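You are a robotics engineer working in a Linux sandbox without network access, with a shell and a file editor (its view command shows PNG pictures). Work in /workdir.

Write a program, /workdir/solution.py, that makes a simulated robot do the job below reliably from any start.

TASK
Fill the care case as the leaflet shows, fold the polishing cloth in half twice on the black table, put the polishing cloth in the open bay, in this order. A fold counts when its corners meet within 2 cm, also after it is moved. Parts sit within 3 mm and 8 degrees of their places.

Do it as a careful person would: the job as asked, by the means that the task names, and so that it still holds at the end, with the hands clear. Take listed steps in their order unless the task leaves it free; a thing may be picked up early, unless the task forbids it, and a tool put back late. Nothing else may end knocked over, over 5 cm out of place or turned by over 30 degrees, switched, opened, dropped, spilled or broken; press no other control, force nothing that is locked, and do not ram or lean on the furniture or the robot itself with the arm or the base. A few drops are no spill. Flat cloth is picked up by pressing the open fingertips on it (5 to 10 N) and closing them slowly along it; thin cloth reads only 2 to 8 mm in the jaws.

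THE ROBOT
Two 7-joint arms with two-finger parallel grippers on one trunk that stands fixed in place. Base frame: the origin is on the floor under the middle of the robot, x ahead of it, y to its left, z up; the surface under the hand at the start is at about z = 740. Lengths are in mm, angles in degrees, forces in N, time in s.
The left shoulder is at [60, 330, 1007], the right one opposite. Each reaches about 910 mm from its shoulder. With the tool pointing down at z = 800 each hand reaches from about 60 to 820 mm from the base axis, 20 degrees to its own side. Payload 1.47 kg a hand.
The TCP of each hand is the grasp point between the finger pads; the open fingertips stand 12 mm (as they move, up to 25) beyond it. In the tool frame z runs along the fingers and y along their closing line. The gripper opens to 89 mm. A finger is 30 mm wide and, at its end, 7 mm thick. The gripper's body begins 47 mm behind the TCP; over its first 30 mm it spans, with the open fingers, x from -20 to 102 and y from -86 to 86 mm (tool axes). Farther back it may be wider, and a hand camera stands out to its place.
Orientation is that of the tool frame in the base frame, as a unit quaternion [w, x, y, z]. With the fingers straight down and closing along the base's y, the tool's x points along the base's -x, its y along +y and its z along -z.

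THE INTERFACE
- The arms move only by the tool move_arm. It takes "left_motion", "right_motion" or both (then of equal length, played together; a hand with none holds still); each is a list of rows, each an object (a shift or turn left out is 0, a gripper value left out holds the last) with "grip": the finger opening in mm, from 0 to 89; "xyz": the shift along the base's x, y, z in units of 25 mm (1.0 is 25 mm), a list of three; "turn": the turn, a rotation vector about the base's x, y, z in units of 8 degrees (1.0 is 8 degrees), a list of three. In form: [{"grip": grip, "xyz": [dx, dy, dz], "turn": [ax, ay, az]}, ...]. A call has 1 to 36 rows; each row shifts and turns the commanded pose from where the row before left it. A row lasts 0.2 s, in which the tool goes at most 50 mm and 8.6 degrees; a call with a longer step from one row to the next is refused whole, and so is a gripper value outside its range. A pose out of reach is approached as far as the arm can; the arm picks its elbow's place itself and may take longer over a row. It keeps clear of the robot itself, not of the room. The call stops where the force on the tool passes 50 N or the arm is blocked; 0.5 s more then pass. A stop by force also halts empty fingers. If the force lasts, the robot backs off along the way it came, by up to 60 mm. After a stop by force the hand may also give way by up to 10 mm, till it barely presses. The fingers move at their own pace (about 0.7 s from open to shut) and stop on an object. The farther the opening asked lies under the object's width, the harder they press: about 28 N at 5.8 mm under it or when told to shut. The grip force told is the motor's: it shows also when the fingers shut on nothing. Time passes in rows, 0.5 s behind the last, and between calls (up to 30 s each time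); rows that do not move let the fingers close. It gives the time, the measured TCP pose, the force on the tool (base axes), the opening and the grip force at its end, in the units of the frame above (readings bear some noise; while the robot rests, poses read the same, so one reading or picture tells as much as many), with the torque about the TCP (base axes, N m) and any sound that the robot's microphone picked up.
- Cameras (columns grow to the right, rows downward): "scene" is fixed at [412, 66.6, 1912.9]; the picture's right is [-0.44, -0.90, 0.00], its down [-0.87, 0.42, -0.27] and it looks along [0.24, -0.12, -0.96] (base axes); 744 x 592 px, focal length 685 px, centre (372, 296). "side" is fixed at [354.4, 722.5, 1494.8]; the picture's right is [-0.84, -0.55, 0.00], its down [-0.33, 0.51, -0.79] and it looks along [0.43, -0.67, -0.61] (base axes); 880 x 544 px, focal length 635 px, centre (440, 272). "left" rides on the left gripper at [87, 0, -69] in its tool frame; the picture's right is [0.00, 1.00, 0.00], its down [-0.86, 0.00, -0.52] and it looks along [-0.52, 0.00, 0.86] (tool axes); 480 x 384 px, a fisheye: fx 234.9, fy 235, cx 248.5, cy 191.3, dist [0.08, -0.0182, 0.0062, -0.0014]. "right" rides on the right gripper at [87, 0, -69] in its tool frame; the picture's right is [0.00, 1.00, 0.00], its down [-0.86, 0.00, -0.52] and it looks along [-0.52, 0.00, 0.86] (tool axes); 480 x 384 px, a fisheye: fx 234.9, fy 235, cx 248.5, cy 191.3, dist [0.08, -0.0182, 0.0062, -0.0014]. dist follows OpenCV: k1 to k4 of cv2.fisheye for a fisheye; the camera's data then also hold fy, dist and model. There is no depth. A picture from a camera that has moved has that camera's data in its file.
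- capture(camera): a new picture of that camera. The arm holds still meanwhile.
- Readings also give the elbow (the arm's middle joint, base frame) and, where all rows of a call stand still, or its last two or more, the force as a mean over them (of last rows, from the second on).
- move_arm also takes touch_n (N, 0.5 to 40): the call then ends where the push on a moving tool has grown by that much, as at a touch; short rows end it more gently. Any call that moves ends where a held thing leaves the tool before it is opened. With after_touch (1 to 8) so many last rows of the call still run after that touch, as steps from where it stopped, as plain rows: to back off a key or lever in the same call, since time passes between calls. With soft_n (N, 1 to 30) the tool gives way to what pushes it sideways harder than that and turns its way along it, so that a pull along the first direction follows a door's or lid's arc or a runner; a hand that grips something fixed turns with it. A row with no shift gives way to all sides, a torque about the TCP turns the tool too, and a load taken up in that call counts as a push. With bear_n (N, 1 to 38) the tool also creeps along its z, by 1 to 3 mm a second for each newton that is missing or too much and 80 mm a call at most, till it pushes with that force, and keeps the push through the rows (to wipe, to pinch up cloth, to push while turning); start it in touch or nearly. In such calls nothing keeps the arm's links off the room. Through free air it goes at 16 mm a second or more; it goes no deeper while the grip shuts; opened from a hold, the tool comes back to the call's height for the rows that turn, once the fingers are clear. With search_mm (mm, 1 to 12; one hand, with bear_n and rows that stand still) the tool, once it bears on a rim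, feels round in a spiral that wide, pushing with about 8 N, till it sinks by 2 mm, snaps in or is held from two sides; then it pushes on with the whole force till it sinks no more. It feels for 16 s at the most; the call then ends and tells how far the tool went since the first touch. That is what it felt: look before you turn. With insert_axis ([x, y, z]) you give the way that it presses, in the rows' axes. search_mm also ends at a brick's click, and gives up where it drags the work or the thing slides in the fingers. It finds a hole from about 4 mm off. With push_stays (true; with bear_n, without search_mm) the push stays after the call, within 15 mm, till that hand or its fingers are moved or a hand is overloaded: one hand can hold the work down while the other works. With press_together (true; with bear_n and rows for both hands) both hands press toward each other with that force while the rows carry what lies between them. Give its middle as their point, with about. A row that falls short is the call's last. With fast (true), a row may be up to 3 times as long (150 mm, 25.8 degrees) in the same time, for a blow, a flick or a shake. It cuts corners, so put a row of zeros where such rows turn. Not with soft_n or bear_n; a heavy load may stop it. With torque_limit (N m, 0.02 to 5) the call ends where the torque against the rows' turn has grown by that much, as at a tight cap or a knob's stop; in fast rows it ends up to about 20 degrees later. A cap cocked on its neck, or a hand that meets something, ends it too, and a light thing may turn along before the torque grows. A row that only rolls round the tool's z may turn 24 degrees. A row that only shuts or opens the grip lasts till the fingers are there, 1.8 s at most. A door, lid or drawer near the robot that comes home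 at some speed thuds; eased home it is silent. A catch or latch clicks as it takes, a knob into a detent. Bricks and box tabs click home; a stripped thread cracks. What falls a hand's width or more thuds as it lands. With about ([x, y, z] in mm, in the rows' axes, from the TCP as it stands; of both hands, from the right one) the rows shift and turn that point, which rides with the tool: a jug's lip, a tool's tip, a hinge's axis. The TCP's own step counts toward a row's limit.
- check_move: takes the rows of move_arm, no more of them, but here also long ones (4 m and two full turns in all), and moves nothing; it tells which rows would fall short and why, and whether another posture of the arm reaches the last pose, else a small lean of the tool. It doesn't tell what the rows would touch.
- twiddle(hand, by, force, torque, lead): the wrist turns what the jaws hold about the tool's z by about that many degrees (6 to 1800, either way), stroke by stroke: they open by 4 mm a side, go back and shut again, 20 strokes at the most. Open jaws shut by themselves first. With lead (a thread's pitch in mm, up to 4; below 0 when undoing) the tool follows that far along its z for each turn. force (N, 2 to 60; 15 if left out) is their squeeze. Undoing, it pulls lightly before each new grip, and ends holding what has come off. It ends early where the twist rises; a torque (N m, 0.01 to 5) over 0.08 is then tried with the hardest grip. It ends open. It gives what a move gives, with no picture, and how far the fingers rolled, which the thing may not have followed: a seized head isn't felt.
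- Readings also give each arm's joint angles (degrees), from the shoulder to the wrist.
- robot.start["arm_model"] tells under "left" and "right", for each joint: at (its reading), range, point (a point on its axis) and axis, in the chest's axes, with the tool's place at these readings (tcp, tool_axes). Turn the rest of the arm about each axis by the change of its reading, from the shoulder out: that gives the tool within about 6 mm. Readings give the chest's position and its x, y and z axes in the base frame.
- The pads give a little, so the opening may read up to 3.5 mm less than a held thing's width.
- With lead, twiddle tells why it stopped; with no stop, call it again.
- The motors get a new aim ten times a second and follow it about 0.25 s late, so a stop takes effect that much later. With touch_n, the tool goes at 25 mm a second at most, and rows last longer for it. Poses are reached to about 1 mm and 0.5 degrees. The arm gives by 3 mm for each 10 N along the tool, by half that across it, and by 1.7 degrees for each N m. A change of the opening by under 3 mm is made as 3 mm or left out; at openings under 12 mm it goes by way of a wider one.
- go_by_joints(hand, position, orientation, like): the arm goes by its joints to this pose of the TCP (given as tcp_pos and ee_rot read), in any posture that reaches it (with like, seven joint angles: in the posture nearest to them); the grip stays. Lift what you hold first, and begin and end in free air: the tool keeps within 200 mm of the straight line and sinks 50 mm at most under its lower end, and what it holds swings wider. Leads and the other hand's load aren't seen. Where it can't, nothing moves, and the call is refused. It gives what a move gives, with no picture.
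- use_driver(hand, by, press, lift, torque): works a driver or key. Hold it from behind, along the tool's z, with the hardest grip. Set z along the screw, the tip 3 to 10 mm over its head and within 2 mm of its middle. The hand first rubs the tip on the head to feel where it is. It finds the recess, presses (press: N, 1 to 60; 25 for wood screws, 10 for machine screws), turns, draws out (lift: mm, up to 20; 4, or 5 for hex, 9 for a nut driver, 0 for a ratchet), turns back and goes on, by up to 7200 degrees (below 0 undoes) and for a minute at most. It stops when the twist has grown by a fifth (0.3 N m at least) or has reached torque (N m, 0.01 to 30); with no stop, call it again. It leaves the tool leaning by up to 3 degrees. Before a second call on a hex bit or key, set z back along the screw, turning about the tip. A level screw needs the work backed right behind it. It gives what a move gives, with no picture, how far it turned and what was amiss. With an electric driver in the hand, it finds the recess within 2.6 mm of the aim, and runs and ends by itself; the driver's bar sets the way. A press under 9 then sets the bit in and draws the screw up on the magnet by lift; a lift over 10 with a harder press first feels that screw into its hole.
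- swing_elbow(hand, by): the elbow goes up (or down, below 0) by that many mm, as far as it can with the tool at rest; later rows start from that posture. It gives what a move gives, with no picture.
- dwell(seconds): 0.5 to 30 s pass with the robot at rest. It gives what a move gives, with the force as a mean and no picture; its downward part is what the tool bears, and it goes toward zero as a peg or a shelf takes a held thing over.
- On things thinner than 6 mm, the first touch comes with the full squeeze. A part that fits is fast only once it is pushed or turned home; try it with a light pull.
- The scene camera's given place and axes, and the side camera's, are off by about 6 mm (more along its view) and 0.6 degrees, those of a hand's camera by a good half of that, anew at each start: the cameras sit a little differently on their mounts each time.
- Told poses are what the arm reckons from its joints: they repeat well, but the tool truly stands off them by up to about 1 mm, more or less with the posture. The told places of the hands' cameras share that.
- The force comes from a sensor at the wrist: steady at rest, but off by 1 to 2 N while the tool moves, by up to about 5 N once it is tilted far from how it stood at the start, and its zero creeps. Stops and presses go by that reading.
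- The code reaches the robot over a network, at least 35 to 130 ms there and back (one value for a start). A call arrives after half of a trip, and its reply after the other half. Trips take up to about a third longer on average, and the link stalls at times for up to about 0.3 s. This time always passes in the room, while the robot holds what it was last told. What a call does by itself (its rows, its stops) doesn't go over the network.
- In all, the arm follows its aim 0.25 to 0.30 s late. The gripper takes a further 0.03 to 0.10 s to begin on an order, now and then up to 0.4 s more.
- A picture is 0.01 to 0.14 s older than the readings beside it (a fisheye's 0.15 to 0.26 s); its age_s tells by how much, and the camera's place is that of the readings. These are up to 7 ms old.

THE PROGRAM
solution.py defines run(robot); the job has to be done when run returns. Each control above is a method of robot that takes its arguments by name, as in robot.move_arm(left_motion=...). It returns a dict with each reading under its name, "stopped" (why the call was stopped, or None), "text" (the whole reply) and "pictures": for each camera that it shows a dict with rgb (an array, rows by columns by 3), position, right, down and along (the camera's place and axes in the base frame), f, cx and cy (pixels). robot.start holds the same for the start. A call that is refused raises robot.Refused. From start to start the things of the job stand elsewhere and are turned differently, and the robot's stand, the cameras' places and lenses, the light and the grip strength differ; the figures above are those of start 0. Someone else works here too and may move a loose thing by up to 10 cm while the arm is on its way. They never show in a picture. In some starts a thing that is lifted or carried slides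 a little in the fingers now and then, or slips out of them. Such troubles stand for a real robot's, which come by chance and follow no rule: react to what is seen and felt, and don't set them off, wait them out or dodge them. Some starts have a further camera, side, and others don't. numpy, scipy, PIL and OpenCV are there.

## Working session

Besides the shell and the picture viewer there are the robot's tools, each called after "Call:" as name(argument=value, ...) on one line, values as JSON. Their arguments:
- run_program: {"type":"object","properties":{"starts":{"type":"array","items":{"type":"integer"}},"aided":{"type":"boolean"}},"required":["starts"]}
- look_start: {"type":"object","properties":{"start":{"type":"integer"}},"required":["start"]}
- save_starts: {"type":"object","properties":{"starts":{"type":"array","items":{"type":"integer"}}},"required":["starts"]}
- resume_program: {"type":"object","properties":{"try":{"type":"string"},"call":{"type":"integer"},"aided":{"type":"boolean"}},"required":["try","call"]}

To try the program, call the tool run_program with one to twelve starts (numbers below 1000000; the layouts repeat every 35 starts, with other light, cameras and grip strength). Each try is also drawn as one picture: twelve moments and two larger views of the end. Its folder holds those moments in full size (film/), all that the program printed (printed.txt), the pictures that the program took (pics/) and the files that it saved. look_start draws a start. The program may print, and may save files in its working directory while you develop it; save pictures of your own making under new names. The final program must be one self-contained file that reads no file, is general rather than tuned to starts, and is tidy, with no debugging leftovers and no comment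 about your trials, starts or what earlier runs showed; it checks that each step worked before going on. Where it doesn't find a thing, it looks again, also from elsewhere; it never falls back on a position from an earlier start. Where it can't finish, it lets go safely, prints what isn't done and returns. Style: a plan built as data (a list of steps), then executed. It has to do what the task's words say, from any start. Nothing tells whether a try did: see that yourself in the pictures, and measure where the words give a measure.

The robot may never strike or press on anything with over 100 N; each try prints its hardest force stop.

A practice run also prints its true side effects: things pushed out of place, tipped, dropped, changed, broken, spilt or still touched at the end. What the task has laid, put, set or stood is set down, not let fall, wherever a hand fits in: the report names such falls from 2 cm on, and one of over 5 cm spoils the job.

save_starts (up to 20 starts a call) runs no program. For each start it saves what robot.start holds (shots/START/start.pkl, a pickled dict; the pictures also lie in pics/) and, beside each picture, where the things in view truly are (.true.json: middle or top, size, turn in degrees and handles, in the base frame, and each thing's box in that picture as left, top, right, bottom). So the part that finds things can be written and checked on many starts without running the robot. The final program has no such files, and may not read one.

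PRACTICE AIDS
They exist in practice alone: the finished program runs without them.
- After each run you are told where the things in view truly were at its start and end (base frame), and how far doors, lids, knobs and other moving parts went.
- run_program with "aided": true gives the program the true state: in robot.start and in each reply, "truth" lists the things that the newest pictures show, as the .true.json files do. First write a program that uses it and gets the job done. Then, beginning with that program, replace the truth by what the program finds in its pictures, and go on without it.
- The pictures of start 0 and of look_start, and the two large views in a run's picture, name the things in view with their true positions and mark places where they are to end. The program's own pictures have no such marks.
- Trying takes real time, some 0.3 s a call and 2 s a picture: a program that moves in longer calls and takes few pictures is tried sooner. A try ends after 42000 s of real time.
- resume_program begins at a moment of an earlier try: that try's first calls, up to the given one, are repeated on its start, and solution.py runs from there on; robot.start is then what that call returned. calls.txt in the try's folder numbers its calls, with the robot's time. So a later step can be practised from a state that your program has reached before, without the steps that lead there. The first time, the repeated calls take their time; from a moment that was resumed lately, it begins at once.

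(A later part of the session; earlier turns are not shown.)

```bash
cd /workdir && cat src/b_body.py src/d_bench.py
```

```text
# ---------------------------------------------------------------- the robot

ROW_TIME = 0.2
MOST_ROWS = 36
WRIST_BACK, WRIST_OUT = 247.0, 76.0
ARM_FOLDED, ARM_SPAN = 220.0, 634.0
ROLL_RANGE = 150.0
CAMERA_AT = np.array([87.0, 0.0, -69.0])
USUAL_POSTURE = [10.0, -10.0, -10.0, 125.0, 0.0, 65.0, 0.0]


def hand_boxes(gap):
    """The gripper, its camera and the wrist as boxes in the tool frame: lower and upper corners."""
    tip, inner, link = tip_length(gap), gap / 2, 53.0 + 0.4 * gap
    jaw = [[(-15, inner, tip - 8), (15, inner + 7, tip)],
           [(-15, inner, tip - 42), (15, inner + 13, tip - 8)],
           [(-14, inner, -42), (14, (inner + 21 + link) / 2, tip - 42)],
           [(-14, inner, -75), (14, link, -42)]]
    mirrored = [[(a[0], -b[1], a[2]), (b[0], -a[1], b[2])] for a, b in jaw]
    return np.array(jaw + mirrored + [[(-24, -50, -70), (24, 50, -45)], [(-36, -50, -150), (36, 50, -70)],
                                      [(-56, -17, -125), (-32, 17, -78)], [(70, -16, -102), (111, 16, -62)],
                                      [(36, -10, -135), (90, 10, -85)], [(-46, -46, -300), (46, 46, -150)]], float)


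def hand_points(pose, gap):
    """Points all over the hand at this pose."""
    boxes = hand_boxes(gap)
    shares = np.array(list(itertools.product([0.0, 0.5, 1.0], repeat=3)))
    return pose.pos + (boxes[:, :1] + shares * (boxes[:, 1:] - boxes[:, :1])).reshape(-1, 3) @ pose.axes.T


def hand_clearance(pose, gap, points):
    """How near the hand at this pose comes to any of these points."""
    local = (points - pose.pos) @ pose.axes
    local = local[np.abs(local[:, :2]).max(1) < 150.0]
    boxes = hand_boxes(gap)[:, :, None]
    beyond = np.maximum(boxes[:, 0] - local, local - boxes[:, 1])
    return float((np.linalg.norm(np.maximum(beyond, 0.0), axis=-1) + np.minimum(beyond.max(-1), 0.0)).min(initial=40.0))


class Body:
    """Both arms and the cameras. It keeps track of the commanded poses, as rows are relative."""

    def __init__(self, robot):
        self.robot = robot
        self.now = robot.start
        chest = np.array(self.now["chest position"])
        self.shoulder = {h: chest + robot.start["arm_model"][h]["point"][0] for h in HANDS}
        self.mount = {h: np.zeros(6) for h in HANDS}
        self.aim = {}
        for hand in HANDS:
            roll = SIDE[hand] * self.now[hand + "_joint angles"][6]
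            self.aim[hand] = self.measured(hand, self.outward(hand, self.now[hand + "_tcp_pos"]) + roll)

    def measured(self, hand, yaw_near=None):
        w, x, y, z = self.now[hand + "_ee_rot"]
        yaw_near = self.aim[hand].yaw if yaw_near is None else yaw_near
        return Pose.of(self.now[hand + "_tcp_pos"], Rotation.from_quat([x, y, z, w]), yaw_near)

    def gap(self, hand):
        return self.now[hand + "_finger_gap"]

    @property
    def slipped(self):
        return "left the tool" in (self.now["stopped"] or "")

    def force(self, hand):
        return np.array(self.now[hand + "_force"])

    def outward(self, hand, xy):
        """The bearing from the shoulder to a place; the wrist rolls about equally far to both sides of it."""
        return bearing(np.asarray(xy)[:2] - self.shoulder[hand][:2])

    def stretch(self, hand, pose):
        """How far the wrist is from the shoulder at this pose."""
        finger = pose.axes[:, 2]
        span = pose.pos - WRIST_BACK * finger - self.shoulder[hand]
        along = span @ finger
        return float(np.hypot(along, norm(span - along * finger) - WRIST_OUT))

    def spans(self, hand, pose, spare=0.0):
        return ARM_FOLDED + spare <= self.stretch(hand, pose) <= ARM_SPAN - spare

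    def reaches(self, hand, pose):
        """Whether the arm gets there without a joint at its end and without its wrist bending over backward."""
        out = self.outward(hand, pose.pos)
        most_lean = max(12.0, (norm((pose.pos - self.shoulder[hand])[:2]) - 480.0) / 5.0)
        wrist = pose.pos - WRIST_BACK * pose.axes[:, 2]
        return (abs(pose.yaw - out) <= ROLL_RANGE and pose.lean @ heading(out) <= most_lean
                and SIDE[hand] * wrist[1] > -240.0 and self.spans(hand, pose))

    def _least_lean(self, hand, pose_at):
        poses = (pose_at(lean) for lean in sorted(range(-30, 50), key=abs))
        return next((pose for pose in poses if self.spans(hand, pose, 4.0)), None) or pose_at(40.0)

    def reaching(self, hand, tip, yaw, gap=0.0, lean=(0.0, 0.0)):
        """The pose that brings the fingertips to a place, leaning outward or inward no more than it must."""
        out = heading(self.outward(hand, tip))
        return self._least_lean(hand, lambda more: Pose.by_tip(tip, yaw, lean + more * out, gap))

    def lifted(self, hand, pose, by):
        """The pose with its fingertips higher, leaning further only where the arm is too short for that."""
        if self.spans(hand, pose.raised(by)):
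            return pose.raised(by)
        return self.reaching(hand, pose.tip() + [0.0, 0.0, by], pose.yaw, lean=pose.lean)

    def apart(self, poses, gap=40.0):
        """Whether both hands and forearms have room at these poses."""
        wrists = {h: (p.pos - WRIST_BACK * p.axes[:, 2])[:2] for h, p in poses.items()}
        for hand in HANDS:
            forearm = np.linspace(self.shoulder[hand][:2], wrists[hand] - WRIST_OUT * heading(
                self.outward(hand, wrists[hand])), 30)
            if np.linalg.norm(forearm - wrists[OTHER[hand]], axis=1).min() < 172.0:
                return False
        return hand_clearance(poses["left"], gap, hand_points(poses["right"], gap)) > 8.0

    def could(self, paths):
        """Whether the robot itself reckons that the arms get through these poses from where they stand."""
        reply = self.robot.check_move(**{h + "_motion": [self._row(a, b, None) for a, b in zip([self.aim[h]] + p, p)]
                                         for h, p in paths.items()})
        return "fall short" not in reply["text"]

    def look(self, camera):
        view = View(self.robot.capture(camera=camera)["pictures"][camera])
        return view.remounted(self.mount[camera]) if camera in HANDS else view

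    def send(self, rows, **options):
        self.now = self.robot.move_arm(**{hand + "_motion": r for hand, r in rows.items()}, **options)
        return self.now["stopped"]

    def set_grip(self, hands, openings, **options):
        """Work the fingers through a list of openings, one to a row, while the arms stand."""
        hands = [hands] if isinstance(hands, str) else hands
        return self.send({h: [{"grip": float(g)} for g in np.atleast_1d(openings)] for h in hands}, **options)

    def _spaced(self, paths, speed):
        """Cut paths of equally many poses into rows, with a soft start and a soft end."""
        turn_rate = max(speed, 240.0) / 240.0 * 7.8
        legs = [max(max(norm(b.pos - a.pos) / (speed * ROW_TIME), 1e-3,
                        np.hypot(b.yaw - a.yaw, norm(b.lean - a.lean)) / turn_rate)
                    for a, b in pairs) for pairs in zip(*(itertools.pairwise(p) for p in paths.values()))]
        marks = np.concatenate([[0.0], np.cumsum(legs)])
        soft_in, soft_out = ([0.5], [0.5, 0.15]) if speed > 80.0 else ([], [])
        steps = soft_in + [1.0] * max(int(np.ceil(marks[-1] - sum(soft_in + soft_out))), int(speed <= 80.0)) + soft_out
        places = np.interp(np.cumsum(steps) / sum(steps) * marks[-1], marks, np.arange(len(marks)))
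        whole = np.minimum(places.astype(int), len(legs) - 1)
        return {hand: [path[0]] + [path[i].toward(path[i + 1], place - i) for i, place in zip(whole, places)]
                for hand, path in paths.items()}

    def move(self, paths, speed=240.0, grip=None, rest=0, **options):
        """Take one or both hands through their poses. Returns whether a touch ended the move."""
        paths = {h: [self.aim[h]] + (p if isinstance(p, list) else [p]) for h, p in paths.items()}
        poses = {h: p[1:] + [p[-1]] * rest for h, p in self._spaced(paths, speed).items()}
        count = len(next(iter(poses.values())))
        return any(self._play({h: p[first:first + MOST_ROWS] for h, p in poses.items()}, [grip] * MOST_ROWS,
                              **options, **({"fast": True} if speed > 240.0 else {}))
                   for first in range(0, count, MOST_ROWS))

    def press(self, poses, grips, force):
        """Play one pose and one opening to a row while the fingertips bear on what is under them."""
        self._play({h: [self.aim[h]] * 4 + [q.shifted(self.aim[h].pos - p[0].pos) for q in p] for h, p in poses.items()},
                   [grips[0]] * 4 + list(grips), bear_n=force)

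    def work(self, poses, grips):
        """Play one pose and one opening to a row."""
        self._play(poses, list(grips))

    def _play(self, poses, grips, **options):
        stopped = self.send({h: [self._row(a, b, g) for a, b, g in zip([self.aim[h]] + p, p, grips)]
                             for h, p in poses.items()}, **options)
        touched = "as was asked" in (stopped or "")
        short = "out of reach" in self.now["text"] and max(self._off(h, p[-1]) for h, p in poses.items()) > 6.0
        for hand, path in poses.items():
            begin, end = self.aim[hand], path[-1]
            actual = self.measured(hand, min(path, key=lambda pose: self._off(hand, pose)).yaw)
            if touched:
                line = end.pos - begin.pos
                self.aim[hand] = begin.toward(end, (actual.pos - begin.pos) @ line / max(line @ line, 1e-6))
            elif stopped or short:
                self.aim[hand] = actual
            elif "bear_n" in options:
                finger = end.axes[:, 2]
                self.aim[hand] = end.shifted(((actual.pos - end.pos) @ finger + 0.3 * options["bear_n"]) * finger)
            else:
                free = norm(self.force(hand)) < 3.0
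                self.aim[hand] = actual if free and self._off(hand, end) > 3.5 else end
        if short or (stopped and not touched):
            raise Trouble(stopped or "an arm fell short of its aim")
        return touched

    def _off(self, hand, pose):
        actual = self.measured(hand)
        return max(norm(actual.pos - pose.pos), 2.0 * np.degrees((actual.rot * pose.rot.inv()).magnitude()))

    @staticmethod
    def _row(a, b, grip):
        row = {"xyz": ((b.pos - a.pos) / 25.0).tolist(),
               "turn": ((b.rot * a.rot.inv()).as_rotvec(degrees=True) / 8.0).tolist()}
        return row if grip is None else {**row, "grip": float(grip)}

    def trim(self, hand, pose, within=0.6):
        """Take out what is left between the measured pose and the wanted one."""
        for _ in range(2):
            if self._off(hand, pose) < within:
                break
            self.send({hand: [self._row(self.measured(hand), pose, None), {}]})
        self.aim[hand] = pose

    def rise(self, hands, height):
        """Lift the fingertips straight up to a height, where they are below it."""
        lifts = {h: height - self.aim[h].tip()[2] for h in hands}
        if max(lifts.values()) > 1.0:
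            self.move({h: self.lifted(h, self.aim[h], max(by, 0.0)) for h, by in lifts.items()})

    def park(self, hands=HANDS):
        """Take the hands out to the sides, where they hide nothing, with the arms in their usual posture."""
        rests = {h: Pose(np.array([330.0, SIDE[h] * 570.0, 980.0]), SIDE[h] * 30.0) for h in hands}
        away = {h: p for h, p in rests.items() if self._off(h, p) > 5.0}
        if away:
            self.rise(away, 900.0)
            self.move(away)
        for hand in hands:
            joints = self.now[hand + "_joint angles"]
            if joints[5] < 10.0 or abs(joints[2]) > 40.0 or abs(joints[4]) > 25.0:
                self.unwind(hand, rests[hand])

    def unwind(self, hand, pose):
        """Go to a pose by the joints, into the usual posture."""
        x, y, z, w = pose.rot.as_quat()
        try:
            self.now = self.robot.go_by_joints(hand=hand, position=pose.pos.tolist(), orientation=[w, x, y, z],
                                               like=USUAL_POSTURE)
        except self.robot.Refused:
            return
        self.aim[hand] = self.measured(hand, pose.yaw)

    def viewpoint(self, hand, target, distance, yaw=None):
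        """A pose from which the hand's camera has the target midway between the fingertips and the picture's top."""
        out = self.outward(hand, target)
        sight = np.array([-np.sin(np.radians(15.0)), 0.0, np.cos(np.radians(15.0))])
        yaw, plumb = (out, 15.0) if yaw is None else (yaw, 0.0)

        def pose_at(lean):
            pose = Pose(np.asarray(target, float), yaw, (plumb + lean) * heading(out))
            return pose.shifted(-pose.axes @ (distance * sight + CAMERA_AT))

        return self._least_lean(hand, pose_at)

    def look_from(self, hand, pose):
        self.rise([hand], min(pose.tip()[2], 880.0))
        self.move({hand: pose}, grip=OPEN, rest=int(self._off(hand, pose) > 5.0))
        return self.look(hand)


# ---------------------------------------------------------------- the work place

INSERT_MIDDLE = np.array([0.0, 100.0, INSERT_Z])
CLEAR_Z = 865.0


def rim_points(case):
    """Points along the upper edges of the case's walls and of the divider."""
    edges = [np.linspace([-CASE_HALF[0], y], [CASE_HALF[0], y], 50) for y in DIVIDER_Y + np.array([-0.5, 0.5]) * CASE_WALL]
    for half in (CASE_HALF, CASE_HALF - CASE_WALL):
        corners = half * [[1, 1], [-1, 1], [-1, -1], [1, -1], [1, 1]]
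        edges += [np.linspace(a, b, 70) for a, b in itertools.pairwise(corners)]
    return case.to_room(at(np.concatenate(edges), RIM_Z))


def heap_points(outline):
    """Points over a heap of cloth with this outline, which rises toward its middle."""
    if outline is None:
        return np.zeros((0, 3))
    grid = Grid(box_around(outline)[0].xy, 320.0, 10.0)
    inside = cv2.fillPoly(np.zeros(grid.shape, np.uint8), [np.round(grid.pixel(outline)).astype(np.int32)], 1)
    depth = cv2.distanceTransform(inside, cv2.DIST_L2, 3) * grid.cell
    return at(grid.xy, TABLE_Z + np.minimum(1.3 * depth, 58.0))[inside > 0]


class Bench:
    """The robot at the table: what it knows of the room, and ways for the hands that keep clear of it."""

    def __init__(self, robot):
        self.body = Body(robot)
        self.room = None
        self.things = {}
        self.seated = []
        self.scene_error = np.zeros(3)

    @property
    def missing(self):
        return [part for part in PARTS if part not in self.seated]

    def overlook(self):
        self.body.park()
        view = self.body.look("scene")
        view.pos -= self.scene_error
        return view

    def find_case(self):
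        """Find the case, and with it how the right hand's camera truly sits on its mount."""
        body = self.body
        view = self.overlook()
        room = find_room(view)
        room.case = rough = find_case(view, room)
        if rough is None:
            raise Trouble("the case is not in view")
        body.mount["right"] = np.zeros(6)
        target = rough.to_room(INSERT_MIDDLE)
        views = [body.look_from("right", body.viewpoint("right", target, 270.0))]
        near = slide_to_insert(views[0], rough)
        target = near.to_room(INSERT_MIDDLE)
        for turn, distance in ((100.0, 240.0), (0.0, 215.0), (-100.0, 240.0)):
            views.append(body.look_from("right", body.viewpoint("right", target, distance,
                                                                body.outward("right", target) + turn)))
        case, mount, seen = fit_case(views, near, self.missing, calibrate=True)
        if seen < 0.35:
            raise Trouble("the case's edges do not fit its pictures")
        shift = case.xy - rough.xy
        room.near += shift[0]
        room.leaflet = room.leaflet and Frame(room.leaflet.xy + shift, room.leaflet.yaw)
        self.scene_error -= at(shift, 0.0)
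        body.mount["right"], self.room = mount, room
        self.note_case(case)

    def note_case(self, case):
        self.room.case, self.things["case"] = case, rim_points(case)
        for part in self.seated:
            self.things[part] = part.seated(case).to_room(part.skin)

    def follow_case(self, view, least_shift=0.0):
        """Fit the case in a picture of the right hand's; false if it is no longer about where it was."""
        before = self.room.case
        case, _, seen = fit_case([view], before, self.missing)
        if seen > 0.25 and norm(case.to_room(INSERT_MIDDLE) - before.to_room(INSERT_MIDDLE)) >= least_shift:
            self.note_case(case)
        return seen > 0.25

    def check_case(self):
        """Look at the case with the empty right hand, as it slides easily."""
        pose = self.body.viewpoint("right", self.room.case.to_room(INSERT_MIDDLE), 240.0)
        self.fly("right", pose, OPEN, rest=1)
        if not self.follow_case(self.body.look("right")):
            self.find_case()

    def clearance(self, pose, gap, but=()):
        """How near a hand at this pose comes to the leaflet or to any thing on the table."""
        points = np.concatenate([p for name, p in self.things.items() if name not in but])
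        return min(hand_clearance(pose, gap, points), self.room.off_leaflet(hand_points(pose, gap)).min() - 15.0)

    def stances(self, hand, tip, yaws, gap, most_lean=30):
        """The poses that set both fingertips down about a place, the least awkward first.

        The hand leans only about its closing line, so that both fingers stay equally low.
        """
        out = self.body.outward(hand, tip)
        choices = sorted((rank * 4.0 + abs(lean) + abs(wrap(yaw - out)) / 40.0, out + wrap(yaw - out), lean)
                         for rank, yaw in yaws for lean in range(-most_lean, most_lean + 1, 3))
        for _, yaw, lean in choices:
            pose = Pose.by_tip(tip, yaw, lean * heading(yaw), gap).raised(15.0 * np.sin(np.radians(abs(lean))))
            if (self.body.reaches(hand, pose) and self.body.spans(hand, pose.raised(25.0))
                    and self.clearance(pose, gap) > 3.0):
                yield pose

    def is_clear(self, way, gap):
        return all(self.clearance(a.toward(b, share), gap) > 8.0 for a, b in itertools.pairwise(way)
                   for share in np.linspace(0.05, 0.95, 16))

    def fly(self, hand, pose, gap, rest=0):
        """Take an empty hand to a pose above the things; by way of a safe height unless it is close by."""
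        body = self.body
        here = body.aim[hand]
        way = [pose]
        if norm(here.pos[:2] - pose.pos[:2]) > 60.0 or not self.is_clear([here, pose], OPEN):
            start, end = (body.lifted(hand, p, max(CLEAR_Z - p.tip()[2], 0.0)) for p in (here, pose))
            ways = [[start, start.toward(end, 0.5).shifted([-bow, 0.0, 0.0]), end] for bow in (0.0, 70.0, 140.0)]
            way = next((w for w in ways if self.is_clear(w, OPEN)), ways[0]) + way
        body.move({hand: way}, grip=gap, rest=rest)

    def approach(self, poses, gap, height=CLEAR_Z):
        """Bring the hands over these poses at a safe height, then straight down to just above them."""
        body = self.body
        body.rise(poses, height)
        body.move({h: [body.lifted(h, p, height - p.tip()[2]), p.raised(25.0)] for h, p in poses.items()}, grip=gap)
        body.move({h: p.raised(4.0) for h, p in poses.items()}, speed=80.0)
        for hand, pose in poses.items():
            body.trim(hand, pose.raised(4.0), 1.5)
```

```bash
cd /workdir && cat exp/lib.py exp/e12.py exp/v22.py; cat tools/dry.py
```

```text
import time, sys, os, pickle, traceback, json
LOG=open('log.txt','w'); T0=time.time()
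START=int(os.getcwd().split('start')[-1].split('_')[0]) if 'start' in os.getcwd() else 0
def log(*a): print(*a,file=LOG,flush=True)
def r0(a,n=0): return np.round(np.asarray(a,float),n).astype(int if n==0 else float).tolist()
_Body=Body
class Body(_Body):
    k=0
    def T(s,name): return [t for t in s.truth if t['name']==name][0]
    def __init__(s,robot):
        if 'arm_model' not in robot.start:
            robot.start['arm_model']={h:{'point':[np.array([60.,SIDE[h]*330,0])]} for h in HANDS}
        super().__init__(robot); s.truth=robot.start.get('truth',[]); s.verbose=True
    def note(s,r):
        if 'truth' in r: s.truth=list({t['name']:t for t in s.truth+r['truth']}.values())
    def corners(s): return np.array(s.T('polishing cloth')['own_corners'])
    def cl(s):
        try: t=s.T('polishing cloth'); return f"{r0(t['own_corners'])} {t['lies_open']}"
        except Exception: return ''
    def send(s,rows,**kw):
        st=super().send(rows,**kw); n=s.now; s.note(n)
        extra=[l for l in n['text'].split('\n') if not l.startswith(('left_','right_','time','chest')) and 'allow a turn' not in l]
        who=[f.name for f in traceback.extract_stack()[:-1] if f.name not in('move','set_grip','_play','<genexpr>','g','press','rub','carry_both')][-1]
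        log(f"  [{n['time']:.1f} r{time.time()-T0:.0f}] {who}",*[f"{h[0]} {r0(n[h+'_tcp_pos'],1)} y{s.measured(h).yaw:.0f} l{norm(s.measured(h).lean):.0f} F{n[h+'_force']} g{n[h+'_finger_gap']} J{r0(n[h+'_joint angles'])}".replace(', ',',') for h in rows],' '.join(extra)[:170],s.cl() if s.verbose else '')
        return st
    def look(s,camera,tag=''):
        r=s.robot.capture(camera=camera); s.note(r); s.k+=1
        p=r['pictures'][camera]
        tag=tag or [f.name for f in traceback.extract_stack()[:-1] if f.name not in('look_from','g')][-1]
        os.makedirs('obs',exist_ok=True)
        pickle.dump(dict(pic={k:v for k,v in p.items() if k!='rgb'},file=sorted(f for f in os.listdir('pics') if f.endswith(camera+'.png'))[-1],cam=camera,tag=tag,truth=s.truth,now={k:v for k,v in s.now.items() if k not in('pictures','truth','text','arm_model')},mount=s.mount.get(camera)),open(f'obs/{s.k:03d}.pkl','wb'))
        log(f'  pic {s.k} {camera} {tag}')
        v=View(p)
        return v.remounted(s.mount[camera]) if camera in HANDS else v
def yaw_for(B,h,xy,close_dir,prefer=None):
    if prefer is None: prefer=B.outward(h,xy)
    return prefer+wrap(bearing(close_dir)+90-prefer,180)
def home(h): return Pose(np.array([400.,SIDE[h]*450,960.]),SIDE[h]*20)
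SIZES={'groove wash bottle':(34,98),'stylus drops vial':(22,60),'bubble level':(42,32),'singles adapter':(38,38),'tip putty pot':(28,40),'groove brush':(26,38)}
def clear_parts(B,ylim=400):
    tb=B.T('black table')['top']; h='left'; lim=ylim
    spots=[np.array([tb[0]-325+k*70,tb[1]+y]) for y in (600,530) for k in range(6)]
    for n,(d,ht) in list(SIZES.items())*2:
        try: t=B.T(n)
        except IndexError: continue
        if t['centre'][1]>lim or t['centre'][2]<740: continue
        if t.get('tilt',0)>20: ht=30
        if not [p for p in spots if p[0]<720 and all(norm(p-u['centre'][:2])>62 for u in B.truth if u['name'] in SIZES)] or t['centre'][1]>tb[1]+500: continue
        yaw=yaw_for(B,h,t['centre'],across(heading(t['yaw']))) if 'brush' in n else B.outward(h,t['centre'])
        g=B.reaching(h,at(t['centre'],740+max(ht-45,8)),yaw,d)
        try:
            B.move({h:[B.reaching(h,g.tip()+[0,0,110],yaw),g]},speed=240,grip=d+25); B.set_grip(h,[d-6])
            free=[p for p in spots if p[0]<720 and all(norm(p-u['centre'][:2])>62 for u in B.truth if u['name'] in SIZES)]
            q=replace(g,pos=at(free[0],g.pos[2]+2))
            B.move({h:[B.reaching(h,g.tip()+[0,0,110],yaw),q.at_height(880),q]},speed=240)
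        except Trouble as e: log('clear',n,e)
        B.set_grip(h,[d+20]); B.move({h:B.reaching(h,at(B.aim[h].pos,880),B.aim[h].yaw)},speed=240); B.look('scene','cleared')
TN=['groove wash bottle','stylus drops vial','bubble level','singles adapter','tip putty pot','groove brush']
def wrapm(cls,name,after):
    f=getattr(cls,name)
    def g(s,*a,**k):
        r=f(s,*a,**k); after(s,r,*a); return r
    g.__name__=name; setattr(cls,name,g)
_print=print
def log(*a): _print(*a,file=LOG,flush=True)
def print(*a): log('SAYS',*a)
_run=globals().get('run')
def run(robot):
    try: experiment(Body(robot)) if 'experiment' in globals() else _run(robot)
    except Exception: log('ERROR',traceback.format_exc()); _print('ERROR')
def spread_(B):
    c=B.corners(); return r0([norm(c[i]-c[j]) for i,j in ((0,1),(1,2),(2,3),(3,0),(0,2),(1,3))])
def which(B,xy):
    d=np.linalg.norm(B.corners()[:,:2]-xy[:2],axis=1); return f"c{d.argmin()}/{d.min():.0f}"
def hs(B,g): return g and [f"{h[0]}:{which(B,x.pose.tip())} c{x.cost}{'+' if x.way>0 else '-'} l{norm(x.pose.lean):.0f}" for h,x in g.holds.items()]+list(g.aside)
def state(B):
    t=B.T('polishing cloth'); return f"true {spread_(B)} open {t['lies_open']} top {t['top_z']} t{B.now['time']:.0f} r{time.time()-T0:.0f}"
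wrapm(Cloth,'choose_grasp',lambda s,r:log('CHOSE',hs(s.body,r)))
wrapm(Cloth,'pinch',lambda s,r,p,*a:log('  PINCH',r0(a,1),[s.body.gap(h) for h in p]))
wrapm(Cloth,'hang',lambda s,r,t:log('HANG',round(r),[s.body.gap(h) for h in HANDS]))
wrapm(Cloth,'smooth',lambda s,r,t:log('SMOOTH',t))
wrapm(Cloth,'fetch',lambda s,r:log('FETCH'))
wrapm(Cloth,'clamp',lambda s,r,p,y:log('CLAMP lean',r,[s.body.gap(h) for h in p],r0(list(y.values())),r0(s.body.corners()-[s.bench.room.near,s.lane,740])))
wrapm(Cloth,'far_end',lambda s,r,*a:log('FAR',r0(r,1),r0(s.body.corners(),1),r0(s.body.aim['left'].tip())))
wrapm(Cloth,'overhangs',lambda s,r,*a:log('OVER',r,'near',round(s.bench.room.near,1),r0(s.sheet.vertices-[s.bench.room.near,s.lane]),r0(s.body.corners()[:,:2]-[s.bench.room.near,s.lane])))
wrapm(Cloth,'survey',lambda s,r,*a:log('SEEN',r0(r.sides),round(r.cover,2),state(s.body)))
wrapm(Sheet,'corners',lambda s,r:log('  CORNERS',[f"{which(BB,c.xy)}/s{c.score:.2f}" for c in sorted(r,key=lambda c:-c.score)[:5]]))
def attempt(C,f,*a):
    if time.time()-T0>LIMIT*(1 if f.__name__=='g' and 0 or f.__name__=='open_out' else 1.25): raise TimeoutError
    try: f(*a); return True
    except Trouble as e:
        log('TROUBLE',f.__name__,e)
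        try: C.let_go()
        except Trouble as e: log('TROUBLE2',e)
        return False
def profile(C,tag):
    B=C.body; c=np.array(B.T('polishing cloth')['centre'])
    pose=Pose(np.array([max(c[0]-20,400),c[1]+210,806.]),90.,np.array([0.,-42.]))
    try:
        B.move({'left':[pose.at_height(900),pose]},grip=OPEN,rest=2); B.look('left',tag)
    except Trouble as e: log('PROFILE',e)
def away(C):
    B=C.body
    if abs(B.aim['left'].lean[1])>30: B.move({'left':B.aim['left'].shifted([0,60,110])})
def rel(B,tag):
    c=B.corners(); log(tag,'rel',r0(c-c.mean(0)),'max',max(spread_(B)))
def pairs(B):
    c=B.corners(); k=np.argsort([norm(c[0]-c[j]) for j in range(4)]); o=[]
    for a,b in (k[:2],k[2:]):
        a,b=(a,b) if c[a][2]>c[b][2] else (b,a); o.append((int(c[a][1]),r0(c[a]-c[b])))
    log('PAIRS top-bottom',sorted(o))
def to_edge(C,layers):
    for i in range(6):
        try:
            if C.overhangs(layers): return True
        except Trouble as e: log('TROUBLE over',e); return False
        attempt(C,C.slide_to_edge)
    return False
def experiment(B):
    global BB
    BB=B
    W=Bench(B.robot); W.body=B; W.find_case()
    B.park(); B.look('scene'); B.verbose=False; clear_parts(B,Cloth(W).middle[1]+300); B.verbose=True
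    C=Cloth(W); log('  MIDDLE',r0(C.middle),r0(W.room.near,1),B.T('black table')['top'][0]-355,r0(C.lane),r0(C.bay.xy),r0(C.bay.yaw))
    def watch():
        if abs(B.aim['left'].lean[1])>30 or B.aim['left'].pos[1]<300: B.look('left','watch')
        if B.aim['left'].pos[1]<300 and abs(B.aim['left'].lean[1])<10 and B.aim['left'].pos[2]<830: B.look('right','watch')
    C.watch=watch
    try:
        for cycle in range(4):
            V=VARS[(ORDER.index(START)+5*cycle)%len(VARS)]; globals().update(V); log('VAR',list(V.values()))
            for i in range(14):
                try:
                    if C.lies_flat(): break
                except Trouble as e: log('TROUBLE survey',e); C.let_go(); continue
                attempt(C,C.open_out)
            else: log('NOT FLAT'); return
            log('FLAT after',i,state(B))
            if not attempt(C,C.halve): continue
            log('HALVED',C.lies_halved(),state(B)); pairs(B)
            if sorted(spread_(B))[1]>45: continue
            if not to_edge(C,2): continue
            pairs(B); before=B.corners()
            if not attempt(C,C.quarter): continue
            log('QUARTERED',C.lies_quartered(),state(B)); rel(B,'Q'); log('  WAS',r0(before-[W.room.near,C.lane,740]))
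            profile(C,'quartered'); away(C)
            if max(spread_(B))>70 or not to_edge(C,4): continue
            rel(B,'SLID'); profile(C,'slid')
            attempt(C,C.stow); away(C)
            log('INBAY',C.lies_in_bay(),state(B)); rel(B,'B')
    except TimeoutError: log('TIME')
LIMIT=3000
ORDER=[3,4,20,6,13,14,12,8,26,17,9,0]
_V=[(22,1.35,90,45,0),(22,1.35,180,45,0),(18,1.15,90,75,1),(22,1.6,180,75,1),(18,1.35,90,35,1),(26,1.35,180,35,1),
    (22,1.15,90,75,0),(18,1.6,180,75,0),(22,1.6,90,45,1),(22,1.15,180,45,1),(18,1.35,90,35,0),(22,1.35,180,35,0)]
VARS=[dict(zip(('OVERHANG','ARC_POWER','STOW_TURN','STOW_AT','STOW_DROP'),map(float,v))) for v in _V]
# dry run of a built experiment (solution.py) on the mock, to catch Python errors
from mock import *
import types, tempfile, itertools
for n in map(int,sys.argv[1:]):
    d=tempfile.mkdtemp()+f'/x_start{n}'; os.makedirs(d+'/pics'); os.chdir(d)
    for c in ('scene','left','right','side'): open(f'pics/0_{c}.png','w')
    S=types.ModuleType('S'); sys.modules['S']=S; exec(compile(open('/workdir/solution.py').read(),'src/sol','exec'),S.__dict__)
    def rect(c,h,yaw): return S.Frame(A(c,float),yaw).to_room(A([[-1,1],[1,1],[1,-1],[-1,-1]])*h)
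    M,W0=bench(S,n); M.start['truth']=list(M.T.values())
    W0.things['bottle']=W0.room.case.to_room(A([[-70+17*np.cos(a),130+17*np.sin(a),z] for a in np.arange(0,6.3,.5) for z in range(780,847,11)]))
    W0.things['vial']=W0.room.case.to_room(A([[-80+11*np.cos(a),66+11*np.sin(a),z] for a in np.arange(0,6.3,.5) for z in range(780,809,7)]))
    def fc(s): s.room=W0.room; s.things=W0.things; M.bench=s
    S.Bench.find_case=fc; S.clear_parts=lambda *a:0
    c=A(M.T['polishing cloth']['own_corners'])[:,:2]; m=A(M.T['polishing cloth']['centre'][:2])
    M.poly=A([c[2],c[2]+[-60,60],m+[30,130],m+[-40,130],c[3]+[55,55],c[3],c[3]+[70,-70],c[2]+[-60,-60]])
    def shape(poly,cs): M.poly=poly; M.T['polishing cloth']['own_corners']=S.at(cs,742).tolist(); M.T['polishing cloth']['centre']=[*poly.mean(0),742]
    def after(name,f):
        g=getattr(S.Cloth,name)
        def h(s,*a):
            r=g(s,*a); f(s,*a); return r
        h.__name__=name; setattr(S.Cloth,name,h)
    cnt=itertools.count()
    def flat(s,*a): p=rect(s.middle,S.CLOTH/2,2); shape(p,p)
    def halve(s): p=rect(s.middle,S.CLOTH/[4,2]-1.5,2); shape(p,p[[1,1,2,2]])
    def slide(s):
        q=s.sheet.cover<.35; p=rect(s.expected,S.CLOTH[::-1]/[4 if q else 2,4]-1.5,0 if s.expected[0]<W0.room.near+(80 if q else 150) else 3); shape(p,p[[1,1,1,1]] if q else p[[1,1,0,0]])
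    def clamp(s,pl,y):
        if len(pl)==2: p=M.poly-[np.clip(M.poly[1,0]-600,6,99)+8,0]; shape(p,p[[1,1,0,0]])
    def quarter(s): p=rect(s.expected,S.CLOTH[::-1]/4-1.5,2); shape(p,p[[1,1,1,1]])
    def bay(s,*a):
        p=rect(s.bay.xy,S.CLOTH/4,s.bay.yaw); shape(p,p[[1,1,1,1]])
        if next(cnt)>=int(os.environ.get('CY',1)): S.LIMIT=0
    def fetch(s): p=rect(s.middle,A([100,100]),20); shape(p,p)
    for k,f in dict(lay=flat,halve=halve,slide_to_edge=slide,clamp=clamp,quarter=quarter,stow=bay,fetch=fetch).items(): after(k,f)
    if hasattr(S,'ORDER') and n not in S.ORDER: S.ORDER=[0]*(n%12)+[n] if n else [0]
    S.run(M)
    L=[l for l in open('log.txt') if not l.startswith(('  [','  pic'))]
    if os.environ.get('TAIL'): print(''.join(L)[-int(os.environ['TAIL']):])
    print(n,[l.strip()[:70] for l in L if l.startswith(('CHOSE','TROUBLE','ERROR','  MIDDLE','PROFILE'))][:5],{f'{a}@{b}':v for (a,b),v in M.warn.items() if b not in('profile','away')},flush=True)
```

```bash
cd /workdir && cat src/e_parts.py
```

```text
# ---------------------------------------------------------------- the parts

STEEP_PITCHES = [0, 8, -8, 16, -16, 24, -24, 30, -30, 36, -36]
ALL_PITCHES = STEEP_PITCHES + [sign * pitch for pitch in (50, 60, 70, 90, 115, 150, 165, 180) for sign in (1, -1)]
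LETTING_GO = 5.0
TILTS = (0.0, 90.0, 180.0)
# Where a part is tried when it stands on its pocket's rim: along the fingers' width and along their closing line.
PROBES = sorted((2.2 * (i * heading(0.0) + j * heading(60.0)) for i, j in itertools.product(range(-4, 5), repeat=2)),
                key=lambda probe: norm(probe * [0.7, 1.0]))[1:21]


@dataclass(frozen=True)
class Grip:
    """A way to hold a part: the angle from its downward axis to the fingers, and whether by the ends of its length."""
    part: Part
    pitch: float
    by_ends: bool = False

    @property
    def from_above(self):
        return abs(self.pitch) < 45.0

    @property
    def width(self):
        if self.from_above and not self.by_ends:
            return 2.0 * next(band[3] for band in self.part.bands if band[1] > self.part.grip_height + 2.0)
        return 2.0 * self.part.half[0 if self.by_ends else 1]

    def poses(self, placement, yaw_near):
        """The hand's poses all round the part at which its closing line is about level."""
        part = self.part
        spins = np.arange(0.0, 360.0, 180.0 if part.long else 15.0) + 90.0 * self.by_ends
        spot = placement.to_room([0.0, 0.0, part.grip_height - part.height / 2 if self.from_above else 1.0])
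        depth = (0.0 if self.from_above else min(6.0, part.half[1] - 9.0)) - tip_length(self.width)
        for spin in spins:
            rot = placement.rot * Rotation.from_euler("xyz", [180.0, self.pitch, spin], degrees=True)
            _, closing, finger = rot.as_matrix().T
            if abs(closing[2]) < (0.45 if part.long else 0.2) and finger[2] < -0.3:
                yield Pose.of(spot + depth * finger, rot, yaw_near)


@dataclass(frozen=True)
class Stance:
    """A hand's pose at a part, how far its fingers open there, and how far it must stay above that pose."""
    cost: float
    pose: Pose
    gap: float
    short: float
    placement: Placement


@dataclass(frozen=True)
class Transfer:
    hand: str
    grip: Grip
    pick: Stance
    put: Stance
    into_case: bool


class Kit:
    """Finds the parts and brings them into their pockets."""

    def __init__(self, bench):
        self.bench, self.body = bench, bench.body
        self.places = {}
        self.upset = set()
        self.doubts = []
        self.heap = np.zeros((0, 3))
        self.lost_at = None
        self.holding = None

    # -- looking

    def note(self, part, placement):
        self.places[part] = placement
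        self.bench.things[part] = placement.to_room(part.skin)

    def forget(self, part, xy):
        """From now on the part may be anywhere about this place, and may have fallen over."""
        self.places.pop(part, None)
        self.bench.things.pop(part, None)
        self.upset.add(part)
        self.lost_at = xy[:2]

    def scan(self, view, wanted=None):
        """Note the parts that a picture shows upright, and the wanted one however it lies."""
        bench, room, sight = self.bench, self.bench.room, Sight(view)
        near = view.dist is not None
        grid = Grid(view.pos, 330.0, 4.0) if near else room.grid(4.0)
        tilts = {part: TILTS if part is wanted else (0.0,) for part in bench.missing
                 if part is wanted or part not in self.upset}
        for part, find in spot_parts(sight, room, tilts, {p: p.seated(room.case) for p in bench.seated}, grid).items():
            before = self.places.get(part)
            doubted = any(p is part and norm(pos[:2] - find.placement.pos[:2]) < 30.0 for p, pos in self.doubts)
            if before is None:
                trusted = find.likeness > (0.7 if doubted else LEAST_LIKENESS)
            else:
                trusted = near and not doubted and find.likeness > SURE_LIKENESS and norm(before.pos - view.pos) < 420.0
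            if trusted:
                self.note(part, find.placement)
        return sight

    def views_of_table(self):
        """Pictures from the scene camera and from the hands, first of where a part was lost."""
        body, room = self.body, self.bench.room
        spots = [(np.array([room.near + ahead, room.left - aside]), 400.0) for aside in range(210, 1200, 290)
                 for ahead in (130.0, 340.0)]
        if self.lost_at is not None:
            spots = [(self.lost_at, 330.0)] + sorted(spots, key=lambda spot: norm(spot[0] - self.lost_at))
        for i, (xy, distance) in enumerate(spots):
            if i == (self.lost_at is not None):
                yield self.bench.overlook()
            hand = "left" if xy[1] > 0.0 else "right"
            pose = body.viewpoint(hand, at(xy, TABLE_Z), distance)
            if body.spans(hand, pose) and self.bench.clearance(pose, OPEN) > 10.0:
                body.park([OTHER[hand]])
                yield body.look_from(hand, pose)

    def take_stock(self):
        """Find the heap of cloth and the parts, before anything is carried past them."""
        for i, view in enumerate(itertools.islice(self.views_of_table(), 7)):
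            self.scan(view)
            if i == 0:
                self.heap = heap_points(find_cloth(view, self.bench.room, TABLE_Z + 12.0, 3.0)[0])
            if i >= 2 and len(self.places) == len(self.bench.missing):
                break

    def search(self, part):
        for view in self.views_of_table():
            self.scan(view, part if part in self.upset else None)
            if part in self.places:
                return
        self.doubts = []
        self.upset.add(part)
        raise Trouble(f"the {part.name} is nowhere to be seen")

    def measure(self, hand, part, hovers):
        """Look closely from two poses. Returns whether the part is there and now known well enough to be taken."""
        room, sights = self.bench.room, []
        for pose in hovers:
            expected = self.places[part]
            self.bench.fly(hand, pose, OPEN, rest=1)
            sights.append(self.scan(self.body.look(hand)))
            if norm(self.places[part].pos - expected.pos) > 25.0:
                return False
        xy = self.places[part].pos[:2]
        upright = [find_near(sight, room, part, 0.0, xy, 20.0) for sight in sights]
        if (part not in self.upset and self.on_bare_table(xy) and min(find.likeness for find in upright) > LEAST_LIKENESS
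                and norm(upright[0].placement.pos - upright[1].placement.pos) < 16.0):
            self.note(part, cross_bearings(sights, part, [find.placement for find in upright]))
            return True
        find = self.examine(part, sights, xy)
        if find.likeness < LEAST_LIKENESS:
            self.give_up_place(part)
        if find.likeness > LEAST_LIKENESS * (1.0 if self.on_bare_table(xy) else 0.4):
            self.note(part, find.placement)
        return part in self.places

    def examine(self, part, sights, xy):
        """How a part lies that may have fallen over or onto something."""
        guesses = [find_near(sight, self.bench.room, part, tilt, xy, 30.0).placement for sight in sights for tilt in TILTS]
        best = max((fit_level(sights, part, guess) for guess in guesses),
                   key=lambda find: find.score * (1.05 if find.placement.tilt < 1.0 else 1.0))
        if self.on_bare_table(best.placement.pos):
            return best
        free = max((triangulate(sights, part, guess) for guess in guesses[:len(TILTS)]), key=lambda find: find.score)
        return free if free.score > 1.08 * best.score else best

    def give_up_place(self, part):
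        self.doubts.append((part, self.places[part].pos))
        self.forget(part, self.places[part].pos)

    def on_bare_table(self, xy):
        return self.bench.room.case.outside(xy, CASE_HALF) > 10.0 and self.off_heap(xy) > 5.0

    def off_heap(self, xy):
        return np.linalg.norm(self.heap[:, :2] - xy[..., None, :2], axis=-1).min(-1, initial=999.0)

    # -- planning

    def stance(self, hand, grip, placement, taking):
        """The least awkward pose for taking or for leaving a part, or None."""
        body, bench, part = self.body, self.bench, grip.part
        out = body.outward(hand, placement.pos)
        support = bench.room.support(placement.pos[:2], part)
        sunk = support == FLOOR_Z and bench.room.case.to_local(placement.pos)[1] > DIVIDER_Y
        options = ([(24.0, 0.0, 0.0), (12.0, 0.0, 2.0), (6.0, 0.0, 4.0), (6.0, 5.0, 7.0)] if taking else
                   [(LETTING_GO, short, short / 3.0) for short in (0.0, 3.0, 6.0, 9.0)[:4 if sunk else 1]])
        found = []
        for pose in grip.poses(placement, out):
            if not (body.reaches(hand, pose) and body.spans(hand, pose.raised(50.0), 2.0)):
                continue
            for wider, short, cost in options:
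                gap, low = min(grip.width + wider, OPEN), pose.raised(short)
                room = min(bench.clearance(p, gap, [part]) for p in (low, low.raised(30.0)))
                if room > 1.2 and hand_points(low, grip.width)[:, 2].min() > (INSERT_Z if sunk else support) + 0.8:
                    cost += (norm(pose.lean) / 10.0 + abs(pose.yaw - out) / 70.0 + abs(pose.yaw - body.aim[hand].yaw) / 150.0
                             + max(5.0 - room, 0.0) / 1.5 + max(4.0 - hand_clearance(low, gap, self.heap), 0.0) / 3.0)
                    found.append(Stance(cost, pose, gap, short, placement))
                    break
        return min(found, key=lambda stance: stance.cost, default=None)

    def free_spots(self, hand, part, near):
        """Places on the bare table, with room all round, that this hand and the right one reach."""
        bench = self.bench
        places = Grid([bench.room.near + 250.0, 0.0], np.array([200.0, 600.0]), 20.0).xy.reshape(-1, 2)
        far = {h: np.linalg.norm(places - self.body.shoulder[h][:2], axis=1) for h in HANDS}
        places = places[bench.room.free(places, 45.0) & (far["right"] > 380.0) & (np.maximum(far["right"], far[hand]) < 675.0)]
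        things = np.concatenate([self.heap] + [points[::4] for thing, points in bench.things.items() if thing is not part])
        room = np.minimum(np.linalg.norm(places[:, None] - things[:, :2], axis=-1).min(1), bench.room.inside(places) + 10.0)
        order = np.argsort(np.linalg.norm(places - near[:2], axis=1) + 10.0 * np.maximum(55.0 + part.half[0] - room, 0.0))
        return places[order[room[order] > part.half[0] + 12.0]][:24:8]

    def grips(self, part, pitches):
        return [Grip(part, pitch, by_ends) for pitch in pitches for by_ends in (False, True)[:1 + bool(part.long)]]

    def best_transfer(self, hand, grips, placement, goals, into_case=False):
        """The least awkward way to take a part from a placement to the first possible one of these goals, or None."""
        best = (np.inf, None)
        for grip in grips:
            if placement.tilt < 5.0 and abs(grip.pitch) / 5.0 > best[0]:
                break
            pick = self.stance(hand, grip, placement, True)
            put = pick and next(filter(None, (self.stance(hand, grip, goal, False) for goal in goals)), None)
            if put and pick.cost + put.cost + 4.0 * grip.by_ends < best[0]:
                best = (pick.cost + put.cost + 4.0 * grip.by_ends, Transfer(hand, grip, pick, put, into_case))
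        return best[1]

    def plan(self, part):
        """A transfer into the pocket; failing that, one to a place from which the part can be seated or righted."""
        now, seat = self.places[part], part.seated(self.bench.room.case)
        seating = [grip for grip in self.grips(part, STEEP_PITCHES) if self.stance("right", grip, seat, False)]
        if not seating:
            raise Trouble(f"the hand does not fit at the pocket of the {part.name}")
        transfer = self.best_transfer("right", seating, now, [seat], True) if now.tilt < 20.0 else None
        next_grips = {0.0: seating, 90.0: self.grips(part, [-60]), 180.0: self.grips(part, [-150])}
        hands = sorted(HANDS, key=lambda hand: norm(now.pos - self.body.shoulder[hand]))
        for tilt, hand in itertools.product(TILTS, hands):
            if transfer is None and tilt < now.tilt + 45.0:
                goals = (part.resting(xy, TABLE_Z, self.body.outward("right", xy) + turn, tilt)
                         for xy in self.free_spots(hand, part, now.pos)
                         for turn in (range(0, 360, 45) if tilt else range(0, 180, 45) if part.long else [0.0]))
                useful = (goal for goal in goals if any(self.stance("right", grip, goal, True) for grip in next_grips[tilt]))
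                transfer = self.best_transfer(hand, self.grips(part, ALL_PITCHES), now, list(itertools.islice(useful, 8)))
        if transfer is None:
            self.give_up_place(part)
            raise Trouble(f"no hand can take the {part.name} where it is")
        return transfer

    # -- handling

    def is_seated(self, part):
        return part in self.bench.seated

    def advance(self, part):
        """Bring a part into its pocket, or to a place from which that can be done."""
        transfer = self.close_in(part)
        self.take(transfer)
        self.carry(transfer)
        if transfer.into_case:
            self.insert(transfer)
        else:
            self.set_down(transfer)

    def hovers(self, transfer):
        """Two poses over the part from which the hand's camera sees it at a slant and from different sides."""
        body, hand, pick = self.body, transfer.hand, transfer.pick
        middle = pick.placement.pos
        tip = at(middle, max(self.bench.things[transfer.grip.part][:, 2].max() + 25.0, TABLE_Z + 70.0))
        poses = [body.reaching(hand, tip + [0.0, 0.0, higher], pick.pose.yaw + turn, lean=lean)
                 for lean in (np.zeros(2), pick.pose.lean) for higher in (0.0, 50.0) for turn in range(-120, 121, 40)]
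        poses = [p for p in poses if body.reaches(hand, p) and self.bench.clearance(p, OPEN) > 10.0]
        poses = poses or [body.lifted(hand, pick.pose, tip[2] - pick.pose.tip()[2])]

        def merit(pair):
            first, last = (unit(pose.pos + pose.axes @ CAMERA_AT - middle)[:2] for pose in pair)
            turning = abs(body.aim[hand].yaw - pair[0].yaw) + abs(pair[0].yaw - pair[1].yaw) + abs(pair[1].yaw - pick.pose.yaw)
            awkward = turning + sum(pose.pos[2] + norm(pose.lean) for pose in pair)
            return min(norm(first), norm(last), 0.42) * min(abs(across(unit(first)) @ unit(last)), 0.9) - awkward / 4000.0

        return max(itertools.product(poses, repeat=2), key=merit)

    def close_in(self, part):
        """Bring a hand over the part and measure it from there."""
        body = self.body
        for _ in range(6):
            if part not in self.places:
                self.search(part)
            first = self.plan(part)
            hand, hovers = first.hand, self.hovers(first)
            if hand == "right" or body.aim["right"].pos[1] > -150.0 or not all(
                    body.apart({"left": hover, "right": body.aim["right"]}) for hover in hovers):
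                body.park([OTHER[hand]])
            if self.measure(hand, part, hovers):
                transfer = self.plan(part)
                if transfer.hand == hand:
                    return transfer
        raise Trouble(f"the {part.name} is not where it was seen")

    def has_hold(self, transfer):
        return -4.6 < self.body.gap(transfer.hand) - transfer.grip.width < 6.0

    def take(self, transfer):
        body, hand, grip, pick = self.body, transfer.hand, transfer.grip, transfer.pick
        above = pick.pose.raised(self.bench.things[grip.part][:, 2].max() + 14.0 - pick.pose.tip(pick.gap)[2])
        self.bench.fly(hand, above, pick.gap)
        body.trim(hand, above)
        self.forget(grip.part, pick.pose.pos)
        if body.move({hand: pick.pose.raised(pick.short)}, speed=25.0, touch_n=6.0):
            raise Trouble(f"the hand met something on its way down to the {grip.part.name}")
        body.set_grip(hand, [grip.width - 6.0])
        if not self.has_hold(transfer):
            raise Trouble(f"the fingers closed without the {grip.part.name}")
        self.holding = transfer

    def carry(self, transfer):
        """Take the part to just above its goal, no higher than the things on the way ask for."""
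        body, bench, hand, pick = self.body, self.bench, transfer.hand, transfer.pick
        start, end = body.aim[hand], transfer.put.pose
        load = (pick.placement.to_room(transfer.grip.part.skin[::5]) - start.pos) @ start.axes
        things = KDTree(np.concatenate([self.heap, *bench.things.values()]))

        def risen(pose, floor):
            return pose.raised(floor - (pose.pos + load @ pose.axes.T)[:, 2].min())

        def clear(pose):
            return (things.query(pose.pos + load @ pose.axes.T)[0].min() > 18.0
                    and bench.clearance(pose, transfer.grip.width) > 3.0)

        shares = np.linspace(0.0, 1.0, 3 + int(max(norm(end.pos - start.pos) / 25.0, abs(end.yaw - start.yaw) / 12.0)))
        for bow in (0.0, 70.0, 140.0):
            way = [start.toward(end, s).shifted([-bow * np.sin(np.pi * s), 0.0, 0.0]) for s in shares]
            floors = np.array([next((z for z in (765.0, 800.0, 828.0, 866.0) if clear(risen(p, z))), np.inf) for p in way])
            if np.isfinite(floors[1:-1]).all():
                break
        floors = ndimage.maximum_filter1d(np.minimum(floors, 866.0), 3)
        floors = np.minimum(np.maximum.accumulate(floors), np.maximum.accumulate(floors[::-1])[::-1])
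        way = [body.lifted(hand, pose, risen(pose, floor).pos[2] - pose.pos[2]) for pose, floor in zip(way, floors)]
        body.move({hand: way[0]}, speed=100.0)
        body.move({hand: way[1:]}, speed=180.0, rest=1)

    def lower(self, hand, pose, above, short=0.0):
        """Lower the held part by touch. Returns how far above the pose the hand has stopped."""
        body = self.body
        body.move({hand: pose.raised(above)}, speed=80.0)
        body.trim(hand, pose.raised(above))
        body.move({hand: pose.raised(short or -5.0)}, speed=25.0, touch_n=4.0)
        return body.measured(hand).pos[2] - pose.pos[2]

    def release(self, transfer):
        body, hand = self.body, transfer.hand
        body.set_grip(hand, [min(transfer.grip.width + LETTING_GO + 8.0 * (not transfer.into_case), OPEN)])
        self.holding = None
        top = transfer.put.placement.to_room(transfer.grip.part.skin)[:, 2].max()
        body.move({hand: body.aim[hand].raised(top + 30.0 - body.aim[hand].tip()[2])}, speed=80.0)

    def set_down(self, transfer):
        high = self.lower(transfer.hand, transfer.put.pose, 20.0)
        self.release(transfer)
        self.note(transfer.grip.part, transfer.put.placement)
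        if abs(high) < 4.0 and transfer.put.placement.tilt < 1.0:
            self.upset.discard(transfer.grip.part)

    def insert(self, transfer):
        """Look at the case once more, lower the part into its pocket, and make sure that it is down."""
        body, bench, part, put = self.body, self.bench, transfer.grip.part, transfer.put
        if not bench.follow_case(body.look("right"), 4.0):
            self.put_aside()
            bench.find_case()
            return
        goal = part.seated(bench.room.case)
        pose = min(transfer.grip.poses(goal, put.pose.yaw), key=lambda p: abs(p.yaw - put.pose.yaw))
        pose = pose.raised(transfer.pick.short)
        high = self.sink(pose, max(put.short - transfer.pick.short, 0.0))
        if high > 12.0:
            raise Trouble(f"the {part.name} does not go into its pocket")
        self.release(transfer)
        self.note(part, goal.nudged(np.array([0.0, 0.0, max(high, 0.0), 0.0, 0.0, 0.0])))
        bench.check_case()
        if abs(high) < 2.0 or self.pressed_home(part, pose):
            del self.places[part]
            bench.seated.append(part)
            bench.note_case(bench.room.case)

    def sink(self, pose, short):
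        """Lower the held part into its pocket, trying round about while it stands on the rim. Returns its height."""
        body = self.body
        rim = self.lower("right", pose, INSERT_Z - FLOOR_Z + 16.0, short)
        there, high = pose, rim
        for probe in PROBES:
            if high < max(12.0, rim - 7.0):
                break
            there = pose.shifted(at(probe @ Frame(np.zeros(2), pose.yaw).axes, 0.0))
            body.move({"right": [body.aim["right"].at_height(pose.pos[2] + rim + 2.5), there.raised(rim + 2.5)]},
                      speed=30.0, rest=1)
            body.move({"right": there.raised(short or -5.0)}, speed=20.0, touch_n=5.0)
            high = body.measured("right").pos[2] - pose.pos[2]
        if short + 2.0 < high < max(12.0, rim - 7.0):
            body.move({"right": there.raised(short or -5.0)}, speed=20.0, touch_n=10.0)
        return body.measured("right").pos[2] - pose.pos[2]

    def pressed_home(self, part, pose):
        """Press on the part's top with shut fingers, a long one at both ends. Returns whether it is down."""
        body, heights = self.body, []
        for along in (-0.65 * part.long, 0.65 * part.long)[:1 + bool(part.long)]:
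            spot = at(self.bench.room.case.to_room(np.add(part.pocket, [along, 0.0])), FLOOR_Z + part.height)
            top = Pose.by_tip(spot, pose.yaw, pose.lean)
            top = top.shifted(15.0 * min(norm(pose.lean) / 10.0, 1.0) * np.sign(top.axes[2, 0]) * top.axes[:, 0])
            self.bench.fly("right", top.raised(26.0), 0.0, rest=2)
            body.move({"right": top.raised(-7.0)}, speed=25.0, touch_n=8.0)
            heights.append(body.measured("right").pos[2] - top.pos[2])
            body.move({"right": top.raised(30.0)}, speed=80.0)
        return np.abs(heights).max() < 3.5

    def put_aside(self):
        """Stand the held part on a free spot of the table."""
        transfer = self.holding
        hand, grip, part = transfer.hand, transfer.grip, transfer.grip.part
        here = self.body.aim[hand]
        goals = [part.resting(xy, TABLE_Z, bearing(transfer.put.placement.rot.apply([1.0, 0.0, 0.0])),
                              transfer.put.placement.tilt) for xy in self.free_spots(hand, part, transfer.pick.pose.pos)]
        put = next(filter(None, (self.stance(hand, grip, goal, False) for goal in goals)), transfer.pick)
        transfer = replace(transfer, put=put, into_case=False)
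        height = CLEAR_Z + 60.0
        self.body.move({hand: [self.body.lifted(hand, p, height - p.tip()[2]) for p in (here, put.pose)]}, speed=180.0)
        self.set_down(transfer)

    def let_go(self):
        """After a trouble: set down a part that is still held, or note where it got lost, and lift the hands."""
        body, transfer = self.body, self.holding
        if transfer and self.has_hold(transfer) and not body.slipped:
            self.put_aside()
        elif transfer:
            self.lost_at, self.doubts = body.aim[transfer.hand].pos[:2], []
        self.holding = None
        for hand in HANDS:
            if body.aim[hand].tip()[2] < CLEAR_Z - 1.0:
                body.set_grip(hand, [min(body.gap(hand) + 12.0, OPEN)])
                body.rise([hand], CLEAR_Z)
```

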